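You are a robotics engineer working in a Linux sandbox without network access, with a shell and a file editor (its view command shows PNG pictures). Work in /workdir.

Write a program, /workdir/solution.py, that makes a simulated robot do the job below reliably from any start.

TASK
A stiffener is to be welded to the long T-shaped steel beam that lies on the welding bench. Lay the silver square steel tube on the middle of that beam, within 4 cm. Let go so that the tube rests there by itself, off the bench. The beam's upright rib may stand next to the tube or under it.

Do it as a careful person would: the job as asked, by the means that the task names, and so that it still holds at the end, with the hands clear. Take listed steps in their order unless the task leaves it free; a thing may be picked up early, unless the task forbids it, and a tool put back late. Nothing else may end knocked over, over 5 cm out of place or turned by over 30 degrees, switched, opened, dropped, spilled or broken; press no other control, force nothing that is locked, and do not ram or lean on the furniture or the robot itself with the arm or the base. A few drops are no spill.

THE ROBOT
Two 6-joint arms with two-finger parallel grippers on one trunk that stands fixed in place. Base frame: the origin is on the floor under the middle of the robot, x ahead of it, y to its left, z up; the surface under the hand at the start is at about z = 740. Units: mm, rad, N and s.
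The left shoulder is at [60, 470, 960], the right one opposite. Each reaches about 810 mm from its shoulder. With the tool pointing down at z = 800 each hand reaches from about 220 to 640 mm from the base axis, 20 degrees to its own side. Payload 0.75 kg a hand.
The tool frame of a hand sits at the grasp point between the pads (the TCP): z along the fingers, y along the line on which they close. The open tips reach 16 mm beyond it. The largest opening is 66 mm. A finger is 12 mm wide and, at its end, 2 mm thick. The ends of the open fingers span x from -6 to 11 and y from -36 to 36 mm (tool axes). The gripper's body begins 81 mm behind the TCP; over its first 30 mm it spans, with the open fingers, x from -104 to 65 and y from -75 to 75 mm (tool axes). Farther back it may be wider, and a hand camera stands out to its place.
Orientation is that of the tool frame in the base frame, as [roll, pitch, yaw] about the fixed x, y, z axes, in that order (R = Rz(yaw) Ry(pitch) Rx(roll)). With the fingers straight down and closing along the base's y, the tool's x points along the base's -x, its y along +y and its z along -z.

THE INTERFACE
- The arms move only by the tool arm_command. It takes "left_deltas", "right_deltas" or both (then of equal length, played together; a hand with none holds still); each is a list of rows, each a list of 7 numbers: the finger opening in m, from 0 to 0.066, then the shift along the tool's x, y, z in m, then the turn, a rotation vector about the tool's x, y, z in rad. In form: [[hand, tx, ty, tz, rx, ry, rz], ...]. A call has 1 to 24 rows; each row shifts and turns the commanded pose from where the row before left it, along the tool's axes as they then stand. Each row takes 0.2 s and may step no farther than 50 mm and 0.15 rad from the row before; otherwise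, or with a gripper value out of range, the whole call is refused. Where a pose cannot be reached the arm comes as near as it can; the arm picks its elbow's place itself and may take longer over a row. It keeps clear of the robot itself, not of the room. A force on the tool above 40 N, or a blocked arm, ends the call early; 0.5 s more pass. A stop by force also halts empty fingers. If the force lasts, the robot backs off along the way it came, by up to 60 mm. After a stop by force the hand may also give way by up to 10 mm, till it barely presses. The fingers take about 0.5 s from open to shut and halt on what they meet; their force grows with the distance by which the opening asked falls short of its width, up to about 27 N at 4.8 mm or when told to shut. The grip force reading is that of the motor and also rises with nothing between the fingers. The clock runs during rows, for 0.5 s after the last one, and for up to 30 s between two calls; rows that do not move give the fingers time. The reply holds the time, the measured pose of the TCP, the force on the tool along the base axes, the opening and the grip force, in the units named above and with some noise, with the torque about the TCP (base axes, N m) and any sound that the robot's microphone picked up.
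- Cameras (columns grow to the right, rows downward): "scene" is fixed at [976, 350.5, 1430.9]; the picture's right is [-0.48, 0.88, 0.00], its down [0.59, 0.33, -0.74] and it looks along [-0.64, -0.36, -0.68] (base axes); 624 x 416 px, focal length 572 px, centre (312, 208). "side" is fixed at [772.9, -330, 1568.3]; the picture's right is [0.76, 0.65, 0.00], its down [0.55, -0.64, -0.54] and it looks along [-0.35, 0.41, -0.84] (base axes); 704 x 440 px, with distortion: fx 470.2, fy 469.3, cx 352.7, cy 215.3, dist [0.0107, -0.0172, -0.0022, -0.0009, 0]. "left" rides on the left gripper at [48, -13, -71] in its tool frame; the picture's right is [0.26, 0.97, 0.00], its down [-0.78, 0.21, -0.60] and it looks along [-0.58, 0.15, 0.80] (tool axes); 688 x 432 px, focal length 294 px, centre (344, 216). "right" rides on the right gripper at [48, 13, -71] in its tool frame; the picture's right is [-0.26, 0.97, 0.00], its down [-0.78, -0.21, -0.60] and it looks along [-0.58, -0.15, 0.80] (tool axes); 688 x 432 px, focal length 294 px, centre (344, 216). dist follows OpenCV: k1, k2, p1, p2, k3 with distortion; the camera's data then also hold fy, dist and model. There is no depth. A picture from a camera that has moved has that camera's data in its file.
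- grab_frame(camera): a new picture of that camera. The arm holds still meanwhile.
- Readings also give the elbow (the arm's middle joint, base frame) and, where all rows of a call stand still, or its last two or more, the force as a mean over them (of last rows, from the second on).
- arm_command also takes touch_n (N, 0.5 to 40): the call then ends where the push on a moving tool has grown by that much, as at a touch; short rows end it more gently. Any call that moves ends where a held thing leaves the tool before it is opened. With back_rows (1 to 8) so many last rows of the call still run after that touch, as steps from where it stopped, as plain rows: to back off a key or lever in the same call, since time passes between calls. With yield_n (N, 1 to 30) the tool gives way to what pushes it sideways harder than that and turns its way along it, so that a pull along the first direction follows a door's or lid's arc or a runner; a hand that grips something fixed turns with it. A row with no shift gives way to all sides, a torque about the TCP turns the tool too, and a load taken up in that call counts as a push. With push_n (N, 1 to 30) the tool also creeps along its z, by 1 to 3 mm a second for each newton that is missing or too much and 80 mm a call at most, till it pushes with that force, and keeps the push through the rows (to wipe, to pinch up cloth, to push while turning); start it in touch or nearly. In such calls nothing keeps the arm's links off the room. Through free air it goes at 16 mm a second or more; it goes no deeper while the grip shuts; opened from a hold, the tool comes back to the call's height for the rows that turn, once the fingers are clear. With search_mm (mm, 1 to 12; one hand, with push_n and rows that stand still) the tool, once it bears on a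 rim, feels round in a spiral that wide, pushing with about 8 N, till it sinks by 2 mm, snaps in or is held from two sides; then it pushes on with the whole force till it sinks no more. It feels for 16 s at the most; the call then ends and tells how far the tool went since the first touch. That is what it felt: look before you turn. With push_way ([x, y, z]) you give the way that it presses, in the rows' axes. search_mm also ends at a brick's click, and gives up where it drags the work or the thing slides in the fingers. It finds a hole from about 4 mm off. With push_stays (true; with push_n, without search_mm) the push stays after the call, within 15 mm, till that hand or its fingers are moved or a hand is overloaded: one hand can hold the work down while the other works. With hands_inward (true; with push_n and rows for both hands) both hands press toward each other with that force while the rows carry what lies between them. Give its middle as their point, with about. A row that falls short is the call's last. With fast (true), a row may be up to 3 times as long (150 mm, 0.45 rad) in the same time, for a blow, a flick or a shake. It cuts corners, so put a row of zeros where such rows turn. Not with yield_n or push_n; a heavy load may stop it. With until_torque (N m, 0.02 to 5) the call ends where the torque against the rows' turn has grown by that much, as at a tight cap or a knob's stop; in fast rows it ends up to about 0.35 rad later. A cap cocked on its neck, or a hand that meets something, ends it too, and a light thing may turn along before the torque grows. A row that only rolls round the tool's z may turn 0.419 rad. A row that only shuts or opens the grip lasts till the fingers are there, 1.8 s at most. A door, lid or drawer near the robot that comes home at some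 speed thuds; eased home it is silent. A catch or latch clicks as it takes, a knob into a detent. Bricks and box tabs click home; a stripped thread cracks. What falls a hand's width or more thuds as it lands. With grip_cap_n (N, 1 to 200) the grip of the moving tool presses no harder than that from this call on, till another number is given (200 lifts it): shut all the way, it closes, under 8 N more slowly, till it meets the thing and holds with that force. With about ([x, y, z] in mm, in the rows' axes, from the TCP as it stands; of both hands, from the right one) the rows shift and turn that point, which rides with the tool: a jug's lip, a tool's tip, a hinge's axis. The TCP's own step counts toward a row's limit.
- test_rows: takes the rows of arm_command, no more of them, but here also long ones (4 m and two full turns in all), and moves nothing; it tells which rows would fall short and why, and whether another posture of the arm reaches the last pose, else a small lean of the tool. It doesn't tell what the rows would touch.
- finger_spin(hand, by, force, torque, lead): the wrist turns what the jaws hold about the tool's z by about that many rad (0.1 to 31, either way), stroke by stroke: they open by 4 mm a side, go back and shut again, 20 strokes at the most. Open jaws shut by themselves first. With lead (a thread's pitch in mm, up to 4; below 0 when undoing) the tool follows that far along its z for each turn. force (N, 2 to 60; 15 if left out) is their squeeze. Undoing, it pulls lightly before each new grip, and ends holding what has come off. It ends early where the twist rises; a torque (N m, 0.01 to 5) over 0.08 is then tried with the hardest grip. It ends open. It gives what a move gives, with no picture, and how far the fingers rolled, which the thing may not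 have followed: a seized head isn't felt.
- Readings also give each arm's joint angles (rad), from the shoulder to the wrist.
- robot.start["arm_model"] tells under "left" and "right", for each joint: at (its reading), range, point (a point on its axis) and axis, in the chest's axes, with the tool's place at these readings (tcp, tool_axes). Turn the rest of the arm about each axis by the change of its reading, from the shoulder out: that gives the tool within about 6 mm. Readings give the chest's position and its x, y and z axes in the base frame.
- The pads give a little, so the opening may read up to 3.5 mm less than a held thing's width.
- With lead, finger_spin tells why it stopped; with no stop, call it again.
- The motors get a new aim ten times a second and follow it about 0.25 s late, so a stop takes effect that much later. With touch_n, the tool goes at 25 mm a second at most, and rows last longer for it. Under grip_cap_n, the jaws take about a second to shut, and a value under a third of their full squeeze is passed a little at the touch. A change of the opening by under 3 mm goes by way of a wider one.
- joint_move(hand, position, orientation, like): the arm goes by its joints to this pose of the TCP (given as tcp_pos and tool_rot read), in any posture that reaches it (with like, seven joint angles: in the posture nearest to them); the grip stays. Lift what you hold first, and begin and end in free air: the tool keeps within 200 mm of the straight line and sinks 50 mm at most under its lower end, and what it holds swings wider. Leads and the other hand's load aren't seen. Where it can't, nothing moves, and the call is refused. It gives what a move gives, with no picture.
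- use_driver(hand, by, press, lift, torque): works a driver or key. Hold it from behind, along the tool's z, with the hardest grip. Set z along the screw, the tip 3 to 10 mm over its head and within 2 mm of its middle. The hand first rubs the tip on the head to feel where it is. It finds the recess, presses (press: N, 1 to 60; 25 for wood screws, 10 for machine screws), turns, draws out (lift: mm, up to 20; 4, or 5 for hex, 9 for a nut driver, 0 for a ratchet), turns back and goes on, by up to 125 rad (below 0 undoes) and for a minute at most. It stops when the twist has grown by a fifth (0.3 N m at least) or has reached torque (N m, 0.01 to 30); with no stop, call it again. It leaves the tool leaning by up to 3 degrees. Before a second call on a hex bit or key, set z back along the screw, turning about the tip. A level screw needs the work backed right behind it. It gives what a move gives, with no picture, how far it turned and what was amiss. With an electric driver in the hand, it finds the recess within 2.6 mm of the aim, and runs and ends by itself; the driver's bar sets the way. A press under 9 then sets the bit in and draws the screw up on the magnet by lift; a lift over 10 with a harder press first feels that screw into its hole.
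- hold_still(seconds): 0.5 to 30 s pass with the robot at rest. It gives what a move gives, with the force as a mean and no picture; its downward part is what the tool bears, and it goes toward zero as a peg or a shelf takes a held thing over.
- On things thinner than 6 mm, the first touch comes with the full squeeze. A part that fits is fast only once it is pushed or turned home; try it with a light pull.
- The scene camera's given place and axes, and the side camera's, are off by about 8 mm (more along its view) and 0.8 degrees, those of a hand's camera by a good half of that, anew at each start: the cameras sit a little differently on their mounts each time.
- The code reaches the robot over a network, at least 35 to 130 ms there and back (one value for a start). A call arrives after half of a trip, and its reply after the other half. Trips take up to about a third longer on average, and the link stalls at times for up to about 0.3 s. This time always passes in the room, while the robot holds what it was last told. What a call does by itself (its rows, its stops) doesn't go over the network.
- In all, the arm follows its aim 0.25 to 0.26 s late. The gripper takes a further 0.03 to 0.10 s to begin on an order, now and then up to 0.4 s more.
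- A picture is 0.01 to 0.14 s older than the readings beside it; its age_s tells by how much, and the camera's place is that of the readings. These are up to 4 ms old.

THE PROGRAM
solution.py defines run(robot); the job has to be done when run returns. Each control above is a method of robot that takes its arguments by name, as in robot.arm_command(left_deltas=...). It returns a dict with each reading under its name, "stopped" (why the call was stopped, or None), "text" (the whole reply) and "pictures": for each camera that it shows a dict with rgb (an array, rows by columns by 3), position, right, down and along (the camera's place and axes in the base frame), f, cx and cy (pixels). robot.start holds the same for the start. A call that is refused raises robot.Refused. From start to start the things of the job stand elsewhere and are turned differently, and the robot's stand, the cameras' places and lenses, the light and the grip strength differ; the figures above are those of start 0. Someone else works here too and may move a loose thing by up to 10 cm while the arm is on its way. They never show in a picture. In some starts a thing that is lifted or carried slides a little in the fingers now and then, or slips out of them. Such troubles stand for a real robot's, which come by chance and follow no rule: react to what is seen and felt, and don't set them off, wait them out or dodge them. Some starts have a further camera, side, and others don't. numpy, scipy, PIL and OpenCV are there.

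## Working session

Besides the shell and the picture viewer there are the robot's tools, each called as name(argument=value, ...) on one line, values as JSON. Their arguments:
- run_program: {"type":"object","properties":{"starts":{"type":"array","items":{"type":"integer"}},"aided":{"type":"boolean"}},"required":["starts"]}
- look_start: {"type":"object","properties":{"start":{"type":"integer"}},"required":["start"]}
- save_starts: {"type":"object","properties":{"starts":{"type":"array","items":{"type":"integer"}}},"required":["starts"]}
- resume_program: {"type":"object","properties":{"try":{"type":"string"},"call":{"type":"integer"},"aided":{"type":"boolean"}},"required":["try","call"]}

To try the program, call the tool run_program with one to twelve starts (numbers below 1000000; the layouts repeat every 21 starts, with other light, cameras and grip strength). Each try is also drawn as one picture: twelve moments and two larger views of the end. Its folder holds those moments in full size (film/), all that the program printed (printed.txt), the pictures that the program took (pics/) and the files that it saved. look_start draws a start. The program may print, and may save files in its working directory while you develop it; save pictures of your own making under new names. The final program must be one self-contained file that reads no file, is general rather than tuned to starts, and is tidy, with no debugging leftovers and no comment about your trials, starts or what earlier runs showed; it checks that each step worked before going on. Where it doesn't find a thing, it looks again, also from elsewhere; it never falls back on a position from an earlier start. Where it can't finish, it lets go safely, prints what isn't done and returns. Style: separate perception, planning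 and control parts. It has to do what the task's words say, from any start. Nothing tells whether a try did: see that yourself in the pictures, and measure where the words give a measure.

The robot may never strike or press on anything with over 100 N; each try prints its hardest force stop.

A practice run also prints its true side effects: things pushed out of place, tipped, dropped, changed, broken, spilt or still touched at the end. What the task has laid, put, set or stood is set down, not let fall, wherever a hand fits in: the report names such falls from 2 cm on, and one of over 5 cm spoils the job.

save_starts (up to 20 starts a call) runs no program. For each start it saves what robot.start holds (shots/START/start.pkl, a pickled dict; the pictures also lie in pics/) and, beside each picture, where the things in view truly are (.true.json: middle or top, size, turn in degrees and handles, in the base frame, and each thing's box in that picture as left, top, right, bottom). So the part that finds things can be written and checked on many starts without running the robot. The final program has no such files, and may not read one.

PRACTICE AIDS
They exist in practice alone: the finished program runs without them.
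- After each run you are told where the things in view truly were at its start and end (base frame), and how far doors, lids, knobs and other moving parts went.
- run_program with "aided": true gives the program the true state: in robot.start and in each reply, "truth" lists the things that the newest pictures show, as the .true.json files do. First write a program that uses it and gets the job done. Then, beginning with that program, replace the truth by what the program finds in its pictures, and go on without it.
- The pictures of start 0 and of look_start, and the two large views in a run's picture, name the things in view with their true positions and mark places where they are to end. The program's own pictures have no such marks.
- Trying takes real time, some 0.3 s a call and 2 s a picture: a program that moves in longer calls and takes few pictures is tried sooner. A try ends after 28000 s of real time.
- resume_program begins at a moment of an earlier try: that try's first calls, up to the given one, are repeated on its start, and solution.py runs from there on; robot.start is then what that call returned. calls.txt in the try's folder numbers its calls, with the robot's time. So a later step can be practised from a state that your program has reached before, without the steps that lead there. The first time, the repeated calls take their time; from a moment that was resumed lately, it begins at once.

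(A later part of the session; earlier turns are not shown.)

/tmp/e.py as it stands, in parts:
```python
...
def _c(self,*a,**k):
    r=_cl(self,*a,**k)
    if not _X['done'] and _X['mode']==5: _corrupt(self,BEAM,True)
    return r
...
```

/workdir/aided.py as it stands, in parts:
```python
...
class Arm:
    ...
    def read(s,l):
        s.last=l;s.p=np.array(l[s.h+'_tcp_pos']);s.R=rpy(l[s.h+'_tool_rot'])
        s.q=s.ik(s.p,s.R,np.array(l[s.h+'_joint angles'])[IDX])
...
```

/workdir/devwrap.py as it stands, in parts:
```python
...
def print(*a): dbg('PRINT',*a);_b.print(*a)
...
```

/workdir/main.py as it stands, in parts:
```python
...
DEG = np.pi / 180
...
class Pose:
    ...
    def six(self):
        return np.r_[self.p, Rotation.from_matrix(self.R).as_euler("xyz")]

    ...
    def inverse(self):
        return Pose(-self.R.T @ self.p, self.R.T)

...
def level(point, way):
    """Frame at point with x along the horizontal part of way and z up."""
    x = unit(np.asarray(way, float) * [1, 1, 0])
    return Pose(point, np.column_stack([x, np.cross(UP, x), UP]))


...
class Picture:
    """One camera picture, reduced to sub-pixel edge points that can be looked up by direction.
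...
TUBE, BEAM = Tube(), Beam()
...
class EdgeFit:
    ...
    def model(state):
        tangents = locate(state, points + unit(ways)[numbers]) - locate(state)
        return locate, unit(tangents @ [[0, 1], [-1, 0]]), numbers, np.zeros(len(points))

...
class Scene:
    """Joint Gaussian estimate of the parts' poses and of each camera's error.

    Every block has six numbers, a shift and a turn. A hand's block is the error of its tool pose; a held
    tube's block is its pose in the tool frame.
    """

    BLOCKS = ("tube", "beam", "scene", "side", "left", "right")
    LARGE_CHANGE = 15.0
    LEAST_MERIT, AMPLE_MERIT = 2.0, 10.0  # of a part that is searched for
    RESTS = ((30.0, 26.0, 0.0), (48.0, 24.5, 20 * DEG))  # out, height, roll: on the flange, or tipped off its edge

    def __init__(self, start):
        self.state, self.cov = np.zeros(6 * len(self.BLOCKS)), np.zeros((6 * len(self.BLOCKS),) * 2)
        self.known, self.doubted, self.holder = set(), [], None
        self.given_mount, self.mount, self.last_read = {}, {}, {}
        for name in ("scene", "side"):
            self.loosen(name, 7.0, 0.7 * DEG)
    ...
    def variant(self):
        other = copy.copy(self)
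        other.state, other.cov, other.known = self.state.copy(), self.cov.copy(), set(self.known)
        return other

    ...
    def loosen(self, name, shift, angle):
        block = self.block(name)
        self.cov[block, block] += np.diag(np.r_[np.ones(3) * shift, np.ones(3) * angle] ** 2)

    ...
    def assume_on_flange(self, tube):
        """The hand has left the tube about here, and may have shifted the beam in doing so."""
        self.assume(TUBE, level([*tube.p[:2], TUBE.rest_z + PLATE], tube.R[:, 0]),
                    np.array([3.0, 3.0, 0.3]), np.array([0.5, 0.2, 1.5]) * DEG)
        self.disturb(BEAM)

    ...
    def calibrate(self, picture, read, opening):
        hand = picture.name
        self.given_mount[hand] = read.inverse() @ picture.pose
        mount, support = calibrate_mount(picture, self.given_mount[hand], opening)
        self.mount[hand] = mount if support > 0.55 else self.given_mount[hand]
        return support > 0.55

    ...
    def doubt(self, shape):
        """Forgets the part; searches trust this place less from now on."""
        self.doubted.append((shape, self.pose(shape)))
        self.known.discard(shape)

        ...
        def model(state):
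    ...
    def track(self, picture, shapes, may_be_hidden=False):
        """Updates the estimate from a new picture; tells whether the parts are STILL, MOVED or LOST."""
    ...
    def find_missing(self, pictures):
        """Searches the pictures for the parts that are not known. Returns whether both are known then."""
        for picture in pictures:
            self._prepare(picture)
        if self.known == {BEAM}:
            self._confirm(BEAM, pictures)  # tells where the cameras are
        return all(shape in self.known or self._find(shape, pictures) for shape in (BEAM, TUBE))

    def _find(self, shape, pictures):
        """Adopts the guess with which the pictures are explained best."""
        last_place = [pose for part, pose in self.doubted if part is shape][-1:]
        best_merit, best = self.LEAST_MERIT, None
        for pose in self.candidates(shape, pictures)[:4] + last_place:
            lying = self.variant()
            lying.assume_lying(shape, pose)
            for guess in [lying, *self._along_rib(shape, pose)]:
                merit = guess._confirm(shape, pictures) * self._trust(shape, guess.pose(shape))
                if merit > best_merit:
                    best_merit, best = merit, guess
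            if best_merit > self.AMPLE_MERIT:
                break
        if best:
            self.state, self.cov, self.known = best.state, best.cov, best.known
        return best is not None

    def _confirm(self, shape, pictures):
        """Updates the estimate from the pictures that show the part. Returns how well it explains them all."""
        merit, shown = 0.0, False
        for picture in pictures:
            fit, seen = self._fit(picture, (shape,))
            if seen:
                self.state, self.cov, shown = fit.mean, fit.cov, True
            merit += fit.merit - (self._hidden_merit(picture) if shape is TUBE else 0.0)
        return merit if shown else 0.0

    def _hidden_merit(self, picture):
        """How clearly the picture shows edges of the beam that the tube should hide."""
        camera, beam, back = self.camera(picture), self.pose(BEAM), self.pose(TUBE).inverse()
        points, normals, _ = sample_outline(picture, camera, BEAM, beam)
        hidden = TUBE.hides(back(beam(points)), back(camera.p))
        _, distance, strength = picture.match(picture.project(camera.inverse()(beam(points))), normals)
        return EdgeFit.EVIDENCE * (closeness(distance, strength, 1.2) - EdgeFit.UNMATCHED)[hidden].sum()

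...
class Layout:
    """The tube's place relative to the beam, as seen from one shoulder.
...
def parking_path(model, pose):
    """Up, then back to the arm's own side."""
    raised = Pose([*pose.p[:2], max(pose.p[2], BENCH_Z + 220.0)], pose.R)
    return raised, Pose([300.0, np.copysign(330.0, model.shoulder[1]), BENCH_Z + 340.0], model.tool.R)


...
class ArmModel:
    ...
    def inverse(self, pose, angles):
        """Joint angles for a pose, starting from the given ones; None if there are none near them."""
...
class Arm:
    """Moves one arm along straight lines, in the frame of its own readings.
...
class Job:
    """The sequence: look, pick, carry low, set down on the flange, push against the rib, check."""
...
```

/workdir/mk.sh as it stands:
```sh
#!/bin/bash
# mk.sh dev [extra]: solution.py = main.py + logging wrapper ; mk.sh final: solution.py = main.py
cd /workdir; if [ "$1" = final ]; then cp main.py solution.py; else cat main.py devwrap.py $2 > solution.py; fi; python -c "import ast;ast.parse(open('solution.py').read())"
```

View /tmp/m.png

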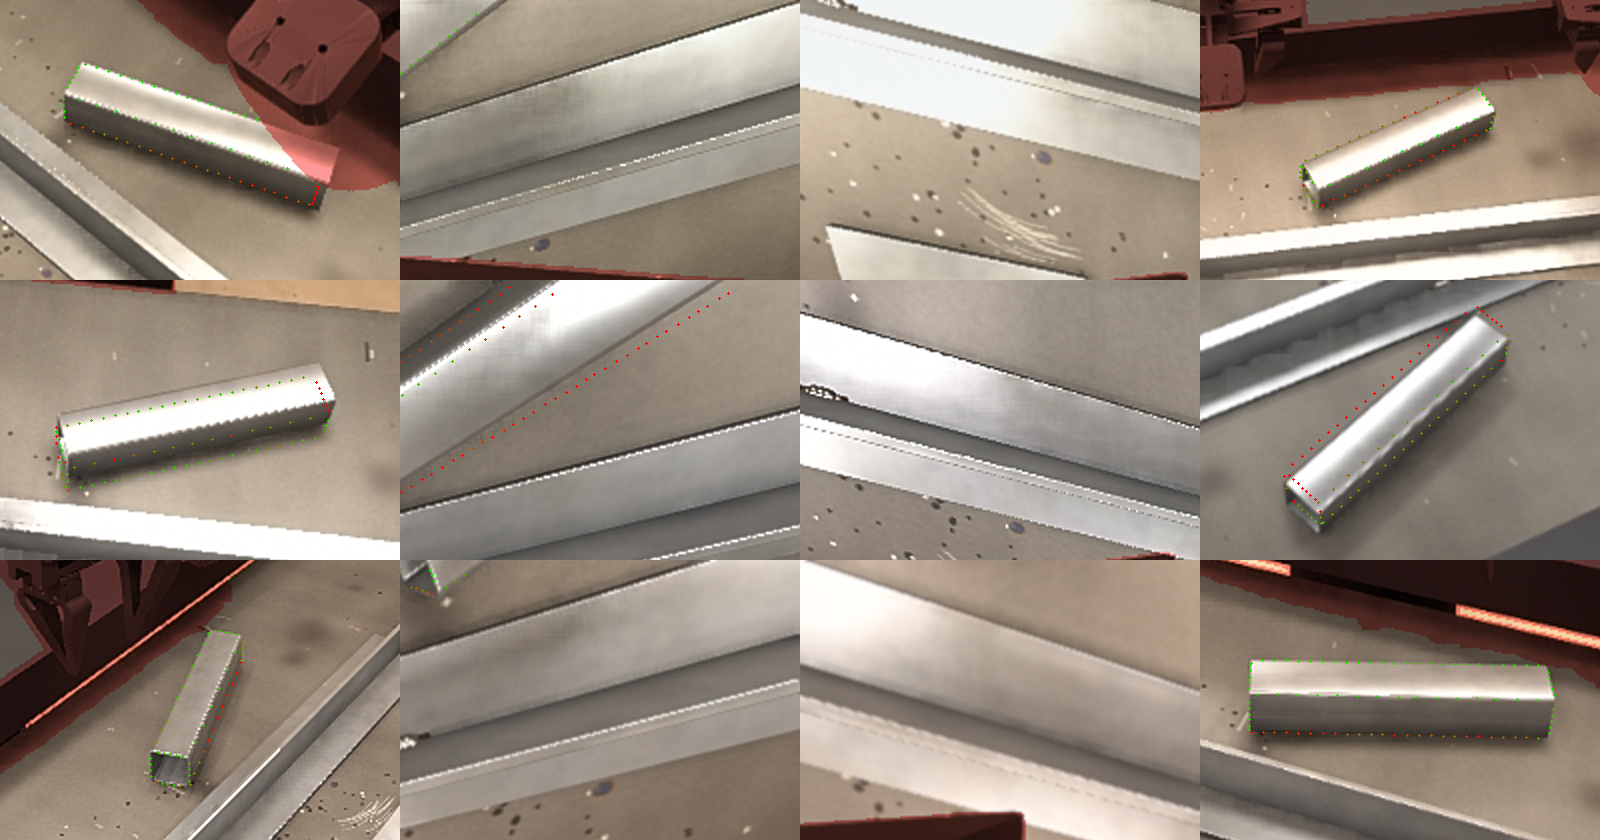

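```bash
cd /workdir && export OMP_NUM_THREADS=1 && python - <<'EOF'
s=open('main.py').read()
a='''            merit += fit.merit - (self._hidden_merit(picture) if shape is TUBE else 0.0)
'''
b='''            merit += fit.merit
            if shape is TUBE:
                merit -= self._hidden_merit(picture)
                self.loosen("tube", np.array([6.0, 6.0, 0]), np.array([0, 0, DEG]))  # highlights can mislead a view
'''
assert a in s
open('main.py','w').write(s.replace(a,b))
EOF
cat > off3.py <<'EOF'
# search for the tipped tube of runs/016_start11 in its saved pictures
import json,sys,numpy as np,cv2,main as M,lib
np.set_printoptions(suppress=True,precision=1,linewidth=220)
s,T=lib.load(11)
arms={h:M.Arm(type('R',(),{'start':s})(),h) for h in M.HANDS}
def balls(hand_json,S):
    pose=M.Picture('left',load(hand_json),None).pose@S.given_mount['left'].inverse()
    L=arms['left'].model;R=arms['right'].model
    return np.vstack([L.balls(L.inverse(pose,L.home)),R.balls(R.inverse(M.parking_path(R,R.tool)[1],R.home))])
def load(n):
    d=json.load(open(f'runs/016_start11/pics/{n}.json'));d['rgb']=cv2.imread(f'runs/016_start11/pics/{n}.png')[...,::-1];return d
b0=np.vstack([a.model.balls(a.angles) for a in arms.values()])
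S0=M.Scene(s);P=[M.Picture(k,v,b0) for k,v in s['pictures'].items()]
for p in P:
    if p.name in M.HANDS: S0.calibrate(p,arms[p.name].pose,arms[p.name].opening)
S0.find_missing(P)
G=[];_c=M.Scene._confirm
def c(self,s,p):
    r=_c(self,s,p);G.append(f"{r:.0f}@{lay(self)}");return r
M.Scene._confirm=c
def lay(S):
    L=M.Layout(S.pose(M.TUBE),S.pose(M.BEAM),np.array([60,470,960.]));return f'({L.along:.0f},{L.out*np.sign(-L.outward[0]):.0f},r{(S.pose(M.TUBE).six()[3]/M.DEG+45)%90-45:.0f})'
import copy
def fresh():
    S=copy.copy(S0).variant();S.last_read=dict(S0.last_read);S.doubted=[];S.assume_on_flange(M.level([427,-8,766],[0,1,0]));return S
for hand in ('042_left','049_left','054_left'):
    S=fresh();p=M.Picture('left',load(hand),None)
    print('track',hand,S.track(p,(M.TUBE,M.BEAM)),lay(S))
for hand,names in (('042_left',['043_scene','044_side']),('042_left',['043_scene']),('049_left',['047_scene','048_side']),('049_left',['047_scene']),('049_left',['049_left','047_scene','048_side']),('067_left',['068_scene','069_side'])):
  for last in (1,0):
    S=fresh();S.doubt(M.TUBE);G.clear();b=balls(hand,S)
    if not last: S.doubted=[]
    r=S.find_missing([M.Picture(n[4:],load(n),b) for n in names]);print(names,last,r,lay(S),*G[1:],flush=True)
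EOF
(python off1.py none "[10,17,15,11,1,24,29]" > /tmp/o1.txt 2>&1;  python off1.py side "[10,17,15,2,16,24,25,38]" >> /tmp/o1.txt 2>&1 ) & python off3.py; wait; cat /tmp/o1.txt
```

```text
track 042_left moved (-11,49,r-21)
track 049_left moved (-11,48,r-18)
track 054_left still (-11,48,r-18)
['043_scene', '044_side'] 1 True (-7,49,r-18) 9@(-6,49,r-16) 0@(-12,30,r-0) 15@(-7,49,r-18)
['043_scene', '044_side'] 0 True (-7,49,r-18) 9@(-6,49,r-16) 0@(-12,30,r-0) 15@(-7,49,r-18)
['043_scene'] 1 True (-11,48,r-18) 5@(-12,47,r-15) 0@(-13,30,r-0) 10@(-11,48,r-18) 0@(41,-44,r0) 0@(41,-30,r-0) 0@(41,-48,r20) 0@(-27,-40,r0) 0@(-27,-30,r-0) 0@(-27,-48,r20) 5@(-11,48,r-15) 0@(-8,30,r-0) 10@(-11,48,r-18)
['043_scene'] 0 True (-11,48,r-18) 5@(-12,47,r-15) 0@(-13,30,r-0) 10@(-11,48,r-18) 0@(41,-44,r0) 0@(41,-30,r-0) 0@(41,-48,r20) 0@(-27,-40,r0) 0@(-27,-30,r-0) 0@(-27,-48,r20)
['047_scene', '048_side'] 1 True (-7,49,r-18) 0@(-242,-110,r0) -3@(-15,-31,r-3) -4@(-22,-25,r-1) 0@(-22,-48,r20) 0@(477,-95,r0) 5@(-311,-211,r0) 11@(-6,49,r-17) 0@(-8,30,r-0) 17@(-7,49,r-18)
['047_scene', '048_side'] 0 True (-311,-211,r0) 0@(-242,-110,r0) -3@(-15,-31,r-3) -4@(-22,-25,r-1) 0@(-22,-48,r20) 0@(477,-95,r0) 5@(-311,-211,r0)
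['047_scene'] 1 True (-10,48,r-18) 0@(-242,-110,r0) 3@(-15,-31,r-3) 2@(-22,-25,r-1) 0@(-22,-48,r20) 6@(-12,47,r-15) 0@(-8,30,r-0) 11@(-10,48,r-18)
['047_scene'] 0 True (-15,-31,r-3) 0@(-242,-110,r0) 3@(-15,-31,r-3) 2@(-22,-25,r-1) 0@(-22,-48,r20)
['049_left', '047_scene', '048_side'] 1 True (-7,49,r-19) 0@(-242,-110,r0) -8@(-15,-30,r-3) -5@(-22,-25,r-1) 0@(-22,-48,r20) 0@(477,-95,r0) 5@(-311,-211,r0) 17@(-6,49,r-16) 0@(-8,30,r-0) 23@(-7,49,r-19)
['049_left', '047_scene', '048_side'] 0 True (-7,48,r-19) 0@(-242,-110,r0) 16@(-6,49,r17) 0@(-1,30,r-0) 22@(-7,48,r-19)
['068_scene', '069_side'] 1 True (-10,48,r-18) 0@(-245,-111,r0) -6@(33,-33,r5) -5@(22,-25,r-1) 0@(25,-48,r20) 5@(-311,-211,r0) 0@(504,-92,r0) 9@(-11,48,r-15) 0@(-8,30,r-0) 15@(-10,48,r-18)
['068_scene', '069_side'] 0 True (-311,-211,r0) 0@(-245,-111,r0) -6@(33,-33,r5) -5@(22,-25,r-1) 0@(25,-48,r20) 5@(-311,-211,r0) 0@(504,-92,r0)
10 True [410.0, 0.0] eB [ 1.8 -0.8] eT [ 0.5 -0.3] ['b241', 't13'] ('left', 10) 15s
17 True [460.0, 0.0] eB [1.3 2. ] eT [0.7 2. ] ['b257', 't32'] ('left', 18) 15s
15 True [410.0, 0.0] eB [-0.9 -2.3] eT [-2.  -2.2] ['b261', 't16'] ('left', 10) 16s
11 True [460.0, 0.0] eB [1.8 0.9] eT [0.2 3.6] ['b259', 't19'] ('left', 18) 16s
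1 True [410.0, 0.0] eB [-0.5  2.6] eT [-0.5  2.5] ['b243', 't17'] ('left', 10) 15s
24 True [510.0, 50.0] eB [-1.4 -1. ] eT [-3.6 -2.7] ['b218', 't18'] ('left', 18) 15s
29 True [410.0, -50.0] eB [-2.1  2.1] eT [-2.8  2.7] ['b242', 't19'] ('right', 10) 17s
10 True [410.0, 0.0] eB [0.8 0.5] eT [-2.3 -3.3] ['b200', 't11'] ('left', 10) 12s
17 True [460.0, 0.0] eB [2.3 1.2] eT [ 2.  -0.8] ['b212', 't20'] ('left', 18) 12s
15 True [410.0, 0.0] eB [ 0.7 -2.6] eT [-0.9  0.9] ['b184', 't8', 't7', 't1', 't0'] ('left', 10) 14s
2 True [460.0, 0.0] eB [-3.  -0.9] eT [-1.7 -0.6] ['b192', 't23'] ('left', 18) 11s
16 True [410.0, -50.0] eB [1.3 5.4] eT [-3.4 -1.5] ['b183', 't26'] ('right', 10) 11s
24 True [510.0, 50.0] eB [-1.2 -2.3] eT [-3. -4.] ['b176', 't10', 't4', 't-9', 't0', 't0', 't3', 't-8', 't-17'] ('left', 18) 11s
25 True [410.0, 0.0] eB [-0.7 -1.6] eT [ 182.9 -309.3] ['b216', 't8', 't3', 't8', 't0'] ('right', 23) 11s
38 True [460.0, 0.0] eB [ 2.1 -1. ] eT [ 3.3 -1. ] ['b166', 't6', 't15'] ('left', 18) 9s
```

```bash
cd /workdir && python - <<'EOF'
s=open('main.py').read()
def rep(a,b):
    global s
    assert s.count(a)==1,a
    s=s.replace(a,b)
rep("best_merit, best = self.LEAST_MERIT, None","best_merit, best = 0.0, None")
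rep("                if merit > best_merit:\n","                if merit > best_merit + self.MERIT_MARGIN:\n")
rep("LEAST_MERIT, AMPLE_MERIT = 2.0, 10.0  # of a part that is searched for","MERIT_MARGIN, AMPLE_MERIT = 2.0, 10.0  # in a search: a guess is better than another, or good enough")
open('main.py','w').write(s)
EOF
cp main.py main_v6.py
cat > x_tip.py <<'EOF'

# test: the first release drags the tube outward; no side camera at odd keys
_or=Job.open_and_rise;_n=[0]
def _o2(self,on_flange=False):
    global RELEASE_SLANT
    RELEASE_SLANT=-0.7 if _n[0]==0 and on_flange else 0.6;_n[0]+=on_flange
    _or(self,on_flange)
Job.open_and_rise=_o2
_run0=run
def run(robot):
    if int(robot.start['left_tcp_pos'][0]*10)%2:
        robot.start['pictures'].pop('side',None);print('no side camera')
    _run0(robot)
EOF
./mk.sh dev x_tip.py
```

```text
(no output)
```

run_program(starts=[11,0,6,5,10,17,25,45], aided=true)

```text
start 11: the program ran to its end; ended at 271 s after 167 calls; force stops 1, the hardest at 40 N; side effects: none; picture: runs/018_start11/film.png
truly, at the start (base frame, mm): box tube middle [340.0, 100.0, 760.0], turned -70.0 degrees; tee beam middle [460.0, 0.0, 763.0], turned -90.0 degrees; wire brush middle [550.0, -229.0, 754.0], turned 94.0 degrees; gas nozzle middle [608.0, 281.0, 756.0], turned 50.0 degrees; torch trigger middle [576.0, 450.0, 756.0], turned to -0.0 degrees (shut 0.0, open 11.0); welding torch middle [574.0, 445.0, 756.0], turned 50.0 degrees; bright steel plate middle [600.0, 40.0, 743.0], turned -90.0 degrees; chipping hammer middle [732.0, 255.0, 753.0], turned 88.0 degrees; dark steel plate middle [651.0, 40.0, 743.0], turned -90.0 degrees; thick steel plate middle [700.0, -260.0, 745.0], turned -93.0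 degrees
truly, at the end (base frame, mm): box tube middle [414.0, -13.0, 764.0], turned -90.0 degrees; tee beam middle [462.0, -1.0, 763.0], turned -90.0 degrees; bright steel plate middle [600.0, 40.0, 743.0], turned -90.0 degrees; gas nozzle middle [608.0, 281.0, 756.0], turned 50.0 degrees; dark steel plate middle [651.0, 40.0, 743.0], turned -90.0 degrees; chipping hammer middle [732.0, 255.0, 753.0], turned 88.0 degrees; wire brush middle [550.0, -229.0, 754.0], turned 94.0 degrees; torch trigger middle [576.0, 450.0, 756.0], turned to -0.0 degrees (shut 0.0, open 11.0); welding torch middle [574.0, 445.0, 756.0], turned 50.0 degrees
truly, parts that move: torch trigger turns from 0 (shut) to 11 (open) degrees: -0 at the start, -0 to -0 on the way, -0 at the end; right bench drawer slides from 0 (shut) to 360 (open) mm: 0 at the start, 0 to 0 on the way, 0 at the end
no side camera
Setback: from close by, the tube is not where it seemed to be
Setback: the fingers do not get down beside the tube
Setback: the tube or the beam is not where it was
Setback: the fingers did not close on the tube
Setback: the fingers did not close on the tube
Setback: the fingers did not close on the tube
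Setback: the fingers did not close on the tube
Setback: the fingers did not close on the tube
Setback: the fingers did not close on the tube
Not done: the tube is not known to rest on the beam's middle; the fingers did not close on the tube

start 0: the program ran to its end; ended at 122 s after 64 calls; force stops 0; side effects: none; picture: runs/018_start0/film.png
truly, at the start (base frame, mm): box tube middle [390.0, 150.0, 760.0], turned -70.0 degrees; tee beam middle [510.0, 50.0, 763.0], turned -90.0 degrees; wire brush middle [600.0, -179.0, 754.0], turned 94.0 degrees; gas nozzle middle [658.0, 331.0, 756.0], turned 50.0 degrees; bright steel plate middle [650.0, 90.0, 743.0], turned -90.0 degrees
truly, at the end (base frame, mm): box tube middle [493.0, 40.0, 766.0], turned -90.0 degrees; tee beam middle [516.0, 47.0, 763.0], turned -90.0 degrees; bright steel plate middle [650.0, 90.0, 743.0], turned -90.0 degrees; gas nozzle middle [658.0, 331.0, 756.0], turned 50.0 degrees; dark steel plate middle [701.0, 90.0, 743.0], turned -90.0 degrees; chipping hammer middle [782.0, 305.0, 753.0], turned 88.0 degrees; wire brush middle [600.0, -179.0, 754.0], turned 94.0 degrees; torch trigger middle [626.0, 500.0, 756.0], turned to -0.0 degrees (shut 0.0, open 11.0); welding torch middle [624.0, 494.0, 756.0], turned 50.0 degrees
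truly, parts that move: torch trigger turns from 0 (shut) to 11 (open) degrees: -0 at the start, -0 to -0 on the way, -0 at the end; right bench drawer slides from 0 (shut) to 360 (open) mm: 0 at the start, 0 to 0 on the way, 0 at the end
no side camera
Setback: from close by, the tube is not where it seemed to be
Done: the tube rests on the flange, 21 mm beside the rib's middle and 5 mm along from the beam's middle.

start 6: the program ran to its end; ended at 159 s after 90 calls; force stops 0; side effects: none; picture: runs/018_start6/film.png
truly, at the start (base frame, mm): box tube middle [390.0, 150.0, 760.0], turned -70.0 degrees; tee beam middle [510.0, 50.0, 763.0], turned -90.0 degrees; wire brush middle [600.0, -179.0, 754.0], turned 94.0 degrees; gas nozzle middle [658.0, 331.0, 756.0], turned 50.0 degrees; welding torch middle [624.0, 494.0, 756.0], turned 50.0 degrees; torch trigger middle [626.0, 500.0, 756.0], turned to -0.0 degrees (shut 0.0, open 11.0); bright steel plate middle [650.0, 90.0, 743.0], turned -90.0 degrees
truly, at the end (base frame, mm): box tube middle [495.0, 37.0, 766.0], turned -90.0 degrees; tee beam middle [518.0, 46.0, 763.0], turned -90.0 degrees; bright steel plate middle [650.0, 90.0, 743.0], turned -90.0 degrees; dark steel plate middle [701.0, 90.0, 743.0], turned -90.0 degrees; gas nozzle middle [658.0, 331.0, 756.0], turned 50.0 degrees; chipping hammer middle [782.0, 305.0, 753.0], turned 88.0 degrees; wire brush middle [600.0, -179.0, 754.0], turned 94.0 degrees; torch trigger middle [626.0, 500.0, 756.0], turned to -0.0 degrees (shut 0.0, open 11.0); welding torch middle [624.0, 494.0, 756.0], turned 50.0 degrees
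truly, parts that move: torch trigger turns from 0 (shut) to 11 (open) degrees: -0 at the start, -0 to -0 on the way, -0 at the end; right bench drawer slides from 0 (shut) to 360 (open) mm: 0 at the start, 0 to 0 on the way, 0 at the end
Setback: from close by, the tube is not where it seemed to be
Setback: the fingers did not close on the tube
Done: the tube rests on the flange, 22 mm beside the rib's middle and 9 mm along from the beam's middle.

start 5: the program ran to its end; ended at 81 s after 41 calls; force stops 0; side effects: none; picture: runs/018_start5/film.png
truly, at the start (base frame, mm): box tube middle [290.0, 50.0, 760.0], turned -70.0 degrees; tee beam middle [410.0, -50.0, 763.0], turned -90.0 degrees; wire brush middle [500.0, -279.0, 754.0], turned 94.0 degrees; gas nozzle middle [558.0, 231.0, 756.0], turned 50.0 degrees; bright steel plate middle [550.0, -10.0, 743.0], turned -90.0 degrees; torch trigger middle [526.0, 400.0, 756.0], turned to -0.0 degrees (shut 0.0, open 11.0); dark steel plate middle [601.0, -10.0, 743.0], turned -90.0 degrees; welding torch middle [524.0, 394.0, 756.0], turned 50.0 degrees; thick steel plate middle [650.0, -310.0, 745.0], turned -93.0 degrees; chipping hammer middle [682.0, 205.0, 753.0], turned 88.0 degrees
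truly, at the end (base frame, mm): box tube middle [389.0, -45.0, 766.0], turned -90.0 degrees; tee beam middle [412.0, -49.0, 763.0], turned -90.0 degrees; wire brush middle [500.0, -279.0, 754.0], turned 94.0 degrees; bright steel plate middle [550.0, -10.0, 743.0], turned -90.0 degrees; dark steel plate middle [601.0, -10.0, 743.0], turned -90.0 degrees; thick steel plate middle [650.0, -310.0, 745.0], turned -93.0 degrees; welding torch middle [524.0, 394.0, 756.0], turned 50.0 degrees; torch trigger middle [526.0, 400.0, 756.0], turned to -0.0 degrees (shut 0.0, open 11.0); gas nozzle middle [558.0, 231.0, 756.0], turned 50.0 degrees
truly, parts that move: torch trigger turns from 0 (shut) to 11 (open) degrees: -0 at the start, -0 to -0 on the way, -0 at the end
Done: the tube rests on the flange, 23 mm beside the rib's middle and 3 mm along from the beam's middle.

start 10: the program ran to its end; ended at 131 s after 69 calls; force stops 0; side effects: none; picture: runs/018_start10/film.png
truly, at the start (base frame, mm): box tube middle [290.0, 100.0, 760.0], turned -70.0 degrees; tee beam middle [410.0, 0.0, 763.0], turned -90.0 degrees; gas nozzle middle [558.0, 281.0, 756.0], turned 50.0 degrees; wire brush middle [500.0, -229.0, 754.0], turned 94.0 degrees; torch trigger middle [526.0, 450.0, 756.0], turned to -0.0 degrees (shut 0.0, open 11.0); bright steel plate middle [550.0, 40.0, 743.0], turned -90.0 degrees; welding torch middle [524.0, 444.0, 756.0], turned 50.0 degrees; dark steel plate middle [601.0, 40.0, 743.0], turned -90.0 degrees; chipping hammer middle [682.0, 255.0, 753.0], turned 88.0 degrees; thick steel plate middle [650.0, -260.0, 745.0], turned -93.0 degrees
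truly, at the end (base frame, mm): box tube middle [390.0, -5.0, 766.0], turned -90.0 degrees; tee beam middle [413.0, -2.0, 763.0], turned -90.0 degrees; bright steel plate middle [550.0, 40.0, 743.0], turned -90.0 degrees; gas nozzle middle [558.0, 281.0, 756.0], turned 50.0 degrees; dark steel plate middle [601.0, 40.0, 743.0], turned -90.0 degrees; chipping hammer middle [682.0, 255.0, 753.0], turned 88.0 degrees; torch trigger middle [526.0, 450.0, 756.0], turned to -0.0 degrees (shut 0.0, open 11.0); wire brush middle [500.0, -229.0, 754.0], turned 94.0 degrees; welding torch middle [524.0, 444.0, 756.0], turned 50.0 degrees
truly, parts that move: torch trigger turns from 0 (shut) to 11 (open) degrees: -0 at the start, -0 to -0 on the way, -0 at the end
no side camera
Setback: from close by, the tube is not where it seemed to be
Done: the tube rests on the flange, 23 mm beside the rib's middle and 4 mm along from the beam's middle.

start 17: the program ran to its end; ended at 133 s after 76 calls; force stops 3, the hardest at 40 N; side effects: none; picture: runs/018_start17/film.png
truly, at the start (base frame, mm): box tube middle [340.0, 100.0, 760.0], turned -70.0 degrees; tee beam middle [460.0, 0.0, 763.0], turned -90.0 degrees; wire brush middle [550.0, -229.0, 754.0], turned 94.0 degrees; gas nozzle middle [608.0, 281.0, 756.0], turned 50.0 degrees; bright steel plate middle [600.0, 40.0, 743.0], turned -90.0 degrees; welding torch middle [574.0, 444.0, 756.0], turned 50.0 degrees; torch trigger middle [576.0, 450.0, 756.0], turned to -0.0 degrees (shut 0.0, open 11.0); dark steel plate middle [651.0, 40.0, 743.0], turned -90.0 degrees; chipping hammer middle [732.0, 255.0, 753.0], turned 88.0 degrees
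truly, at the end (base frame, mm): box tube middle [440.0, -7.0, 766.0], turned -90.0 degrees; tee beam middle [463.0, -1.0, 763.0], turned -90.0 degrees; bright steel plate middle [600.0, 40.0, 743.0], turned -90.0 degrees; gas nozzle middle [608.0, 281.0, 756.0], turned 50.0 degrees; dark steel plate middle [651.0, 40.0, 743.0], turned -90.0 degrees; chipping hammer middle [732.0, 255.0, 753.0], turned 88.0 degrees; wire brush middle [550.0, -229.0, 754.0], turned 94.0 degrees; welding torch middle [574.0, 444.0, 756.0], turned 50.0 degrees
truly, parts that move: torch trigger turns from 0 (shut) to 11 (open) degrees: -0 at the start, -0 to -0 on the way, -0 at the end; right bench drawer slides from 0 (shut) to 360 (open) mm: 0 at the start, 0 to 0 on the way, 0 at the end
no side camera
Setback: from close by, the tube is not where it seemed to be
Done: the tube rests on the flange, 23 mm beside the rib's middle and 5 mm along from the beam's middle.

start 25: the program ran to its end; ended at 139 s after 75 calls; force stops 0; side effects: none; picture: runs/018_start25/film.png
truly, at the start (base frame, mm): box tube middle [290.0, 100.0, 760.0], turned -70.0 degrees; tee beam middle [410.0, 0.0, 763.0], turned -90.0 degrees; gas nozzle middle [558.0, 281.0, 756.0], turned 50.0 degrees; wire brush middle [500.0, -229.0, 754.0], turned 94.0 degrees; bright steel plate middle [550.0, 40.0, 743.0], turned -90.0 degrees; dark steel plate middle [601.0, 40.0, 743.0], turned -90.0 degrees; torch trigger middle [526.0, 450.0, 756.0], turned to -0.0 degrees (shut 0.0, open 11.0); welding torch middle [524.0, 444.0, 756.0], turned 50.0 degrees; chipping hammer middle [682.0, 255.0, 753.0], turned 88.0 degrees; thick steel plate middle [650.0, -260.0, 745.0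], turned -93.0 degrees
truly, at the end (base frame, mm): box tube middle [391.0, -4.0, 766.0], turned -90.0 degrees; tee beam middle [414.0, -2.0, 763.0], turned -90.0 degrees; bright steel plate middle [550.0, 40.0, 743.0], turned -90.0 degrees; gas nozzle middle [558.0, 281.0, 756.0], turned 50.0 degrees; dark steel plate middle [601.0, 40.0, 743.0], turned -90.0 degrees; chipping hammer middle [682.0, 255.0, 753.0], turned 88.0 degrees; torch trigger middle [526.0, 450.0, 756.0], turned to -0.0 degrees (shut 0.0, open 11.0); wire brush middle [500.0, -229.0, 754.0], turned 94.0 degrees; welding torch middle [524.0, 444.0, 756.0], turned 50.0 degrees
truly, parts that move: torch trigger turns from 0 (shut) to 11 (open) degrees: -0 at the start, -0 to -0 on the way, -0 at the end
Setback: from close by, the tube is not where it seemed to be
Done: the tube rests on the flange, 22 mm beside the rib's middle and 2 mm along from the beam's middle.

start 45: the program ran to its end; ended at 210 s after 126 calls; force stops 0; side effects: none; picture: runs/018_start45/film.png
truly, at the start (base frame, mm): box tube middle [390.0, 150.0, 760.0], turned -70.0 degrees; tee beam middle [510.0, 50.0, 763.0], turned -90.0 degrees; gas nozzle middle [658.0, 331.0, 756.0], turned 50.0 degrees; welding torch middle [624.0, 494.0, 756.0], turned 50.0 degrees; torch trigger middle [626.0, 500.0, 756.0], turned to -0.0 degrees (shut 0.0, open 11.0); right bench drawer middle [402.0, 32.0, 638.0], slid to 0.0 (shut 0.0, open 360.0); bright steel plate middle [650.0, 90.0, 743.0], turned -90.0 degrees
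truly, at the end (base frame, mm): box tube middle [494.0, 44.0, 766.0], turned -90.0 degrees; tee beam middle [517.0, 46.0, 763.0], turned -90.0 degrees; bright steel plate middle [650.0, 90.0, 743.0], turned -90.0 degrees; gas nozzle middle [658.0, 331.0, 756.0], turned 50.0 degrees; dark steel plate middle [701.0, 90.0, 743.0], turned -90.0 degrees; chipping hammer middle [782.0, 305.0, 753.0], turned 88.0 degrees; torch trigger middle [626.0, 500.0, 756.0], turned to -0.0 degrees (shut 0.0, open 11.0); welding torch middle [624.0, 494.0, 756.0], turned 50.0 degrees; wire brush middle [600.0, -179.0, 754.0], turned 94.0 degrees
truly, parts that move: torch trigger turns from 0 (shut) to 11 (open) degrees: -0 at the start, -0 to -0 on the way, -0 at the end; right bench drawer slides from 0 (shut) to 360 (open) mm: 0 at the start, 0 to 0 on the way, 0 at the end
Setback: from close by, the tube is not where it seemed to be
Setback: the fingers do not get down beside the tube
Setback: the fingers did not close on the tube
Done: the tube rests on the flange, 24 mm beside the rib's middle and 3 mm along from the beam's middle.
```

```bash
cd /workdir; awk '/open_and_rise/{f=1} f' runs/018_start11/out.txt | grep -v 'track s' | cut -c1-250 | head -70
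```

```text
   55.4 l open_and_rise<_o2            [410.5 -11.6 818.4] miss [-0.1 -2.1  0.8] F [-3.  5. -8.] w 43.9 T [415, -10, 765] -90 23 B [462, -1] -90
   56.4 opening 66 -> 65.9
   57.7 l line_up<push                 [419.2  -5.5 829.9] miss [-0.6  0.4  1.2] F [ 14. -19.  -5.] w 65.9 T [415, -10, 765] -90 23 B [462, -1] -90
   track left still 47.9[t0.37/130 b0.82/252] 58.4[t0.76/93 b0.82/252] 40.2[t0.46/82 b0.73/253] 61.2[t0.81/100 b0.82/253] 48.9[t0.38/128 b0.82/253] along -4.1 out 49.4 skew -0.3 z 764.6 roll 22
   61.0 l line_up<push                 [408.5  -7.4 832.6] miss [ 0.7 -0.1  0.1] F [ 14. -20.  -4.] w 65.9 T [415, -10, 765] -90 23 B [462, -1] -90
   track left still 63.9[t0.76/97 b0.84/258] 68.4[t0.86/98 b0.85/257] 44.8[t0.48/83 b0.70/296] 66.5[t0.83/98 b0.85/258] 65.5[t0.80/97 b0.84/257] along -6.1 out 49.4 skew -0.2 z 764.5 roll 22
PRINT Setback: from close by, the tube is not where it seemed to be
   hand ('left', 18)
   65.5 l take_position<survey         [416.2 128.2 970. ] miss [-0.7  0.1  2.2] F [ -2.   2. -10.] w 65.9 T [415, -10, 765] -90 23 B [462, -1] -90
   track left still 55.8[t0.82/116 b0.80/209] 58.8[t0.84/116 b0.81/209] 37.3[t0.54/89 b0.76/210] 58.2[t0.84/116 b0.81/209] 58.4[t0.84/116 b0.81/209] along -6.2 out 48.6 skew -0.3 z 764.4 roll 22
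   70.6 opening 64 -> 65.9
   72.7 l line_up<pick                 [417.9  -9.1 813.7] miss [-1.6  3.5 -7.3] F [-17.  22.   0.] w 65.9 T [415, -10, 765] -90 23 B [462, -1] -90
   73.7 l line_up<pick                 [417.9  -9.1 813.7] miss [ 2.2 -2.4  2.1] F [ 5. -5. -7.] w 65.9 T [415, -10, 765] -90 23 B [462, -1] -90
   track left still 80.8[t0.86/137 b0.85/287] 83.0[t0.89/137 b0.85/288] 49.8[t0.45/146 b0.74/284] 82.2[t0.88/137 b0.85/288] 81.6[t0.87/138 b0.84/287] along -5.8 out 48.4 skew -0.3 z 764.4 roll 23
   78.1 l come_down<pick               [416.9 -13.6 788.5] miss [-0.6  1.7 -1.6] F [ 4. -5.  5.] w 65.9 T [415, -10, 765] -90 23 B [462, -1] -90
   79.3 l come_down<pick               [416.9 -13.6 778.5] miss [0.4 0.1 5.1] F [ 4. -2. 15.] w 63.9 T [415, -10, 765] -90 23 B [462, -1] -90
   track left still 29.1[t0.79/167] 29.8[t0.82/165] -1.3[t0.30/110] 29.4[t0.81/164] along -5.8 out 48.4 skew -0.3 z 764.4 roll 23
   82.2 l rise<pick                    [417.3 -13.5 814.7] miss [-1.1 -1.3 -4.6] F [-4.  5. -9.] w 65.7 T [415, -10, 765] -90 23 B [462, -1] -90
   82.9 l line_up<pick                 [416.4 -13.2 814.7] miss [-0.5 -0.6  0.8] F [ 17. -19.  -6.] w 65.7 T [415, -10, 765] -90 23 B [462, -1] -90
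   track left still 80.6[t0.88/137 b0.84/283] 82.2[t0.89/137 b0.84/284] 58.4[t0.44/121 b0.84/284] 81.1[t0.88/137 b0.84/284] 80.7[t0.88/137 b0.85/285] along -6.2 out 48.3 skew -0.3 z 764.4 roll 23
   87.9 l come_down<pick               [416.1 -13.2 787.4] miss [ 0.  -0.7 -1.1] F [-9. 10.  5.] w 65.7 T [415, -10, 765] -90 23 B [462, -1] -90
   89.1 l come_down<pick               [416.1 -13.2 777.4] miss [ 0.5 -1.1  6.4] F [ 2. -2. 13.] w 64.7 T [415, -10, 765] -90 23 B [462, -1] -90
   track left still 28.0[t0.79/167] 29.8[t0.82/164] -0.8[t0.36/116] 29.5[t0.82/164] along -6.1 out 48.3 skew -0.3 z 764.4 roll 23
   92.1 l rise<pick                    [416.6 -14.3 814.6] miss [-1.1  0.5 -6. ] F [-4.  4. -9.] w 66.0 T [415, -10, 765] -90 23 B [462, -1] -90
   93.0 l line_up<pick                 [416.4 -12.9 814.6] miss [ 0.2 -0.3  0.5] F [ 20. -25.  -5.] w 66.0 T [415, -10, 765] -90 23 B [462, -1] -90
   track left still 80.8[t0.87/137 b0.84/284] 82.6[t0.89/138 b0.84/283] 58.2[t0.43/121 b0.85/283] 80.6[t0.88/137 b0.84/283] 80.5[t0.88/137 b0.84/283] along -6.3 out 48.3 skew -0.3 z 764.4 roll 23
   97.2 l come_down<pick               [416.6 -13.1 787.3] miss [ 0.4  1.1 -1.2] F [ 4. -7.  5.] w 65.9 T [415, -10, 765] -90 23 B [462, -1] -90
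   STOP stopped in row 3 (left hand): the force on the tool passed its limit at 40 N (the readings are from after the stop); the commanded pose is now the measured one
   98.6 l come_down<pick               [416.6 -13.1 777.3] miss [ 1.1 -0.5  8.3] F [-7.  8.  2.] w 65.5 T [415, -10, 765] -90 22 B [462, -1] -90
   track left still 28.4[t0.79/165] 29.2[t0.82/162] -0.2[t0.36/111] 29.2[t0.82/163] along -6.2 out 48.3 skew -0.3 z 764.4 roll 23
  101.2 l rise<pick                    [417.7 -13.6 814.4] miss [-1.5 -0.2  2.1] F [-3.  3. -9.] w 66.0 T [415, -10, 765] -90 22 B [462, -1] -90
PRINT Setback: the fingers do not get down beside the tube
  102.2 l rise<let_go                  [416.2 -13.8 827. ] miss [ 0.   0.2 -0.6] F [-4.  4. -8.] w 66.0 T [415, -10, 765] -90 22 B [462, -1] -90
   hand ('left', 18)
  104.2 l take_position<survey         [417.1 127.2 968.4] miss [-0.3  0.5  5.3] F [ 14. -12.   2.] w 66.0 T [415, -10, 765] -90 22 B [462, -1] -90
   track left still 59.2[t0.81/117 b0.83/210] 59.6[t0.83/116 b0.83/210] 36.9[t0.55/89 b0.73/212] 59.2[t0.82/117 b0.82/211] 59.5[t0.82/117 b0.83/210] along -6.1 out 48.3 skew -0.3 z 764.4 roll 23
  108.5 opening 63 -> 62.8
  110.7 l line_up<pick                 [417.5  -9.6 813.3] miss [-2.8  1.3 -7.5] F [-18.  22.   0.] w 62.8 T [415, -10, 765] -90 22 B [462, -1] -90
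  111.5 l line_up<pick                 [417.5  -9.6 813.3] miss [ 0.3 -0.6 -0.1] F [ 13. -16.  -4.] w 62.8 T [415, -10, 765] -90 22 B [462, -1] -90
   track left still 82.2[t0.88/142 b0.84/285] 84.3[t0.90/142 b0.85/286] 58.5[t0.43/125 b0.84/286] 82.3[t0.88/141 b0.84/285] 82.3[t0.88/142 b0.84/285] along -5.9 out 48.2 skew -0.3 z 764.4 roll 23
  115.8 l come_down<pick               [417.  -12.8 789. ] miss [ 0.4  0.9 -1.4] F [-1.  3.  5.] w 62.8 T [415, -10, 765] -90 22 B [462, -1] -90
  117.0 l come_down<pick               [417.  -12.8 779. ] miss [ 1.  -0.6  4.6] F [1. 0. 9.] w 61.8 T [415, -10, 765] -90 22 B [462, -1] -90
   track left still 28.6[t0.80/165] 28.1[t0.81/162] 8.5[t0.47/165] 29.5[t0.83/165] along -5.9 out 48.2 skew -0.3 z 764.4 roll 23
  119.4 l rise<pick                    [418.  -13.4 815. ] miss [ 0.  -1.2 -2.4] F [-3.  4. -8.] w 62.5 T [415, -10, 765] -90 22 B [462, -1] -90
  120.2 l line_up<pick                 [416.3 -12.4 815. ] miss [-0.5  0.8  0.7] F [ 18. -22.  -5.] w 62.5 T [415, -10, 765] -90 22 B [462, -1] -90
   track left still 79.8[t0.87/138 b0.84/281] 82.0[t0.90/138 b0.84/280] 58.2[t0.44/122 b0.84/279] 80.0[t0.88/138 b0.84/279] 79.7[t0.87/138 b0.84/280] along -5.9 out 48.2 skew -0.3 z 764.4 roll 23
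  124.4 l come_down<pick               [416.7 -12.2 787.4] miss [-0.9  0.3 -2.8] F [-1.  1.  5.] w 62.5 T [415, -10, 765] -90 22 B [462, -1] -90
  125.4 l come_down<pick               [416.7 -12.2 777.4] miss [-2.8  0.  -0.3] F [-8.  7.  6.] w 62.3 T [415, -10, 765] -90 22 B [462, -1] -90
   track left moved 25.3[t0.82/142] 28.8[t0.75/179] -2.0[t0.30/118] 28.9[t0.80/174] along -45.8 out 49.5 skew -0.1 z 765.3 roll 26
PRINT Setback: the tube or the beam is not where it was
  128.5 l rise<let_go                  [413.9 -12.2 826.6] miss [ 2.  -1.3  3.1] F [-4.  3. -9.] w 62.7 T [415, -10, 765] -90 22 B [462, -1] -90
  129.7 opening 66 -> 65.9
   hand ('left', 28)
  131.6 l take_position<survey         [415.6  87.9 968.8] miss [1.9 0.8 4.4] F [ 15. -13.   1.] w 65.9 T [415, -10, 765] -90 22 B [462, -1] -90
   track left moved 41.4[t0.68/79 b0.82/174] 46.3[t0.91/71 b0.82/178] 31.9[t0.76/51 b0.76/168] 41.1[t0.67/79 b0.82/175] 41.5[t0.68/79 b0.82/174] along -4.1 out 48.0 skew -0.2 z 765.7 roll 22
   find ['left', 'scene'] True along -4.1 out 48.0 skew -0.2 z 765.7 roll 22
   hand ('left', 18)
  135.5 l take_position<survey         [415.7 128.7 967.1] miss [ 0.2 -0.8  1. ] F [-3.  2. -9.] w 65.9 T [415, -10, 765] -90 22 B [462, -1] -90
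   track left still 62.6[t0.84/129 b0.80/219] 62.4[t0.84/129 b0.80/218] 35.9[t0.54/89 b0.71/220] 60.8[t0.84/129 b0.80/218] 62.0[t0.84/129 b0.80/219] along -3.4 out 48.2 skew -0.1 z 766.6 roll 22
  139.9 opening 63 -> 62.8
  141.9 l line_up<pick                 [415.1  -9.6 813.4] miss [-3.1  3.7 -7.7] F [-15.  18.   4.] w 62.8 T [415, -10, 765] -90 22 B [462, -1] -90
  142.7 l line_up<pick                 [415.1  -9.6 813.4] miss [ 0.4 -1.3  1.1] F [-4.  4. -8.] w 62.8 T [415, -10, 765] -90 22 B [462, -1] -90
   track left still 79.2[t0.89/141 b0.83/284] 81.7[t0.89/142 b0.84/284] 50.3[t0.67/147 b0.73/280] 81.0[t0.89/141 b0.83/285] 80.8[t0.88/141 b0.83/285] along -3.4 out 48.1 skew -0.2 z 765.8 roll 22
  147.1 l come_down<pick               [416.   -8.2 791.9] miss [ 1.2 -1.9  0. ] F [ 5. -6.  6.] w 62.8 T [415, -10, 765] -90 22 B [462, -1] -90
  148.4 l come_down<pick               [416.   -8.2 781.9] miss [ 0.3  0.5 -0.2] F [ 2. -2.  5.] w 63.1 T [415, -10, 765] -90 22 B [462, -1] -90
   track left still 30.0[t0.81/171] 31.4[t0.83/171] -1.4[t0.29/113] 23.3[t0.71/169] along -3.3 out 48.1 skew -0.2 z 765.8 roll 22
  151.1 opening 0 -> 44.5
  152.0 opening 63 -> 63.0
PRINT Setback: the fingers did not close on the tube
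  154.0 l rise<let_go                  [415.   -6.8 828.5] miss [-0.8  0.8  1.2] F [-4.  4. -9.] w 63.0 T [415, -10, 765] -90 21 B [462, -1] -90
```

```bash
cd /workdir && for s in 0 6 10 17 25 45; do echo == $s; grep -E 'opening|open_and_rise|PRINT|STOP|  hand|carry<g' runs/018_start$s/out.txt | cut -c1-200; done
```

```text
== 0
PRINT no side camera
   hand ('left', 18)
   32.7 opening 0 -> 39.7
   53.0 opening 43 -> 43.9
   55.8 l open_and_rise<_o2            [463.6  46.7 827. ] miss [ 1.3  0.3 -1.5] F [ 0.  1. -8.] w 43.9 T [465, 51, 764] -90 21 B [513, 48] -90
   56.9 opening 66 -> 65.7
PRINT Setback: from close by, the tube is not where it seemed to be
   hand ('left', 23)
   83.0 opening 0 -> 43.7
  103.1 opening 44 -> 43.9
  105.7 l open_and_rise<_o2            [493.7  39.7 829.8] miss [ 0.2  1.  -3.6] F [ -1.   0. -10.] w 43.9 T [484, 41, 766] -90 0 B [516, 47] -90
  106.7 opening 66 -> 66.0
   hand ('left', 10)
PRINT Done: the tube rests on the flange, 21 mm beside the rib's middle and 5 mm along from the beam's middle.
== 6
   hand ('left', 23)
   39.0 opening 0 -> 39.6
   59.8 opening 43 -> 43.9
   62.6 l open_and_rise<_o2            [455.5  29.3 824.1] miss [ 0.4 -0.5 -0.4] F [ 4. -4. -9.] w 43.8 T [465, 39, 764] -90 19 B [514, 48] -90
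   63.6 opening 66 -> 66.0
PRINT Setback: from close by, the tube is not where it seemed to be
   hand ('left', 23)
   94.4 opening 0 -> 44.3
   95.4 opening 65 -> 65.2
PRINT Setback: the fingers did not close on the tube
   hand ('left', 23)
  115.2 opening 0 -> 43.9
  137.3 opening 44 -> 43.7
  139.9 l open_and_rise<_o2            [487.   33.7 825.5] miss [ 0.8  0.1 -3. ] F [ 0. -0. -9.] w 43.7 T [484, 38, 766] -91 0 B [518, 46] -90
  140.9 opening 66 -> 65.8
   hand ('left', 10)
PRINT Done: the tube rests on the flange, 22 mm beside the rib's middle and 9 mm along from the beam's middle.
== 10
PRINT no side camera
   hand ('left', 10)
   32.5 opening 0 -> 40.0
   54.1 opening 44 -> 44.2
   57.0 l open_and_rise<_o2            [362.5  -4.6 818.8] miss [-2.  -0.5 -2.6] F [ 0.  2. -9.] w 43.6 T [363, -6, 764] -90 19 B [411, -1] -90
   58.0 opening 66 -> 65.7
PRINT Setback: from close by, the tube is not where it seemed to be
   hand ('left', 10)
   85.8 opening 0 -> 40.5
  108.5 opening 44 -> 43.9
  111.1 l open_and_rise<_o2            [388.2  -3.1 815.8] miss [ 0.2 -0.9 -3. ] F [-0.  0. -8.] w 43.9 T [382, -4, 766] -91 0 B [413, -2] -90
  112.1 opening 66 -> 66.0
   hand ('left', 10)
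PRINT Done: the tube rests on the flange, 23 mm beside the rib's middle and 4 mm along from the beam's middle.
== 17
PRINT no side camera
   hand ('left', 18)
   35.6 opening 0 -> 39.9
   STOP stopped in row 3 (left hand): the force on the tool passed its limit at 40 N (the readings are from after the stop); the commanded pose is now the measured one
   60.0 opening 44 -> 44.0
   62.9 l open_and_rise<_o2            [407.  -24.6 825.4] miss [ 0.3  0.8 -0.9] F [ 1. -0. -9.] w 44.0 T [414, -11, 764] -90 20 B [462, -1] -90
   63.8 opening 66 -> 65.9
PRINT Setback: from close by, the tube is not where it seemed to be
   hand ('left', 18)
   79.5 opening 64 -> 65.9
   91.1 opening 0 -> 43.1
   STOP stopped in row 2 (left hand): the force on the tool passed its limit at 40 N (the readings are from after the stop); the commanded pose is now the measured one
   STOP stopped in row 2 (left hand): the force on the tool passed its limit at 40 N (the readings are from after the stop); the commanded pose is now the measured one
  115.2 opening 44 -> 44.2
  117.8 l open_and_rise<_o2            [433.9 -15.8 822.8] miss [-2.9  2.1 -6.9] F [ -1.  -2. -10.] w 44.2 T [430, -6, 766] -90 0 B [463, -1] -90
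  118.8 opening 66 -> 65.9
   hand ('left', 10)
PRINT Done: the tube rests on the flange, 23 mm beside the rib's middle and 5 mm along from the beam's middle.
== 25
   hand ('left', 10)
   37.6 opening 0 -> 39.8
   59.7 opening 44 -> 43.9
   62.5 l open_and_rise<_o2            [356.6 -12.1 817.7] miss [ 0.6  0.4 -1.6] F [ 0.  0. -9.] w 43.9 T [365, -5, 765] -90 22 B [412, -1] -90
   63.5 opening 66 -> 66.1
PRINT Setback: from close by, the tube is not where it seemed to be
   hand ('left', 10)
   81.0 opening 64 -> 66.1
   96.8 opening 0 -> 40.6
  116.5 opening 44 -> 43.9
  119.2 l open_and_rise<_o2            [386.7  -9.7 818.5] miss [ 1.4 -0.2 -3.1] F [-0. -1. -7.] w 44.0 T [383, -3, 766] -91 0 B [414, -2] -90
  120.2 opening 66 -> 65.9
   hand ('left', 10)
PRINT Done: the tube rests on the flange, 22 mm beside the rib's middle and 2 mm along from the beam's middle.
== 45
   hand ('left', 23)
   39.1 opening 0 -> 40.0
   60.6 opening 43 -> 43.8
   63.4 l open_and_rise<_o2            [465.7  45.3 826.3] miss [ 0.3  1.9 -1.7] F [-3.  3. -9.] w 43.8 T [466, 43, 765] -90 23 B [513, 48] -90
   64.3 opening 66 -> 65.6
PRINT Setback: from close by, the tube is not where it seemed to be
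   hand ('left', 23)
   80.1 opening 63 -> 65.6
PRINT Setback: the fingers do not get down beside the tube
   hand ('left', 23)
  119.0 opening 63 -> 65.8
  148.4 opening 0 -> 44.3
  149.4 opening 63 -> 62.9
PRINT Setback: the fingers did not close on the tube
  152.1 opening 66 -> 63.6
   hand ('left', 23)
  170.1 opening 0 -> 43.8
  192.1 opening 44 -> 43.7
  194.7 l open_and_rise<_o2            [496.9  41.8 828.5] miss [1.2 0.5 1.1] F [ 1. -2. -8.] w 43.7 T [486, 44, 766] -89 0 B [517, 46] -90
  195.6 opening 66 -> 65.5
   hand ('left', 10)
PRINT Done: the tube rests on the flange, 24 mm beside the rib's middle and 3 mm along from the beam's middle.
```

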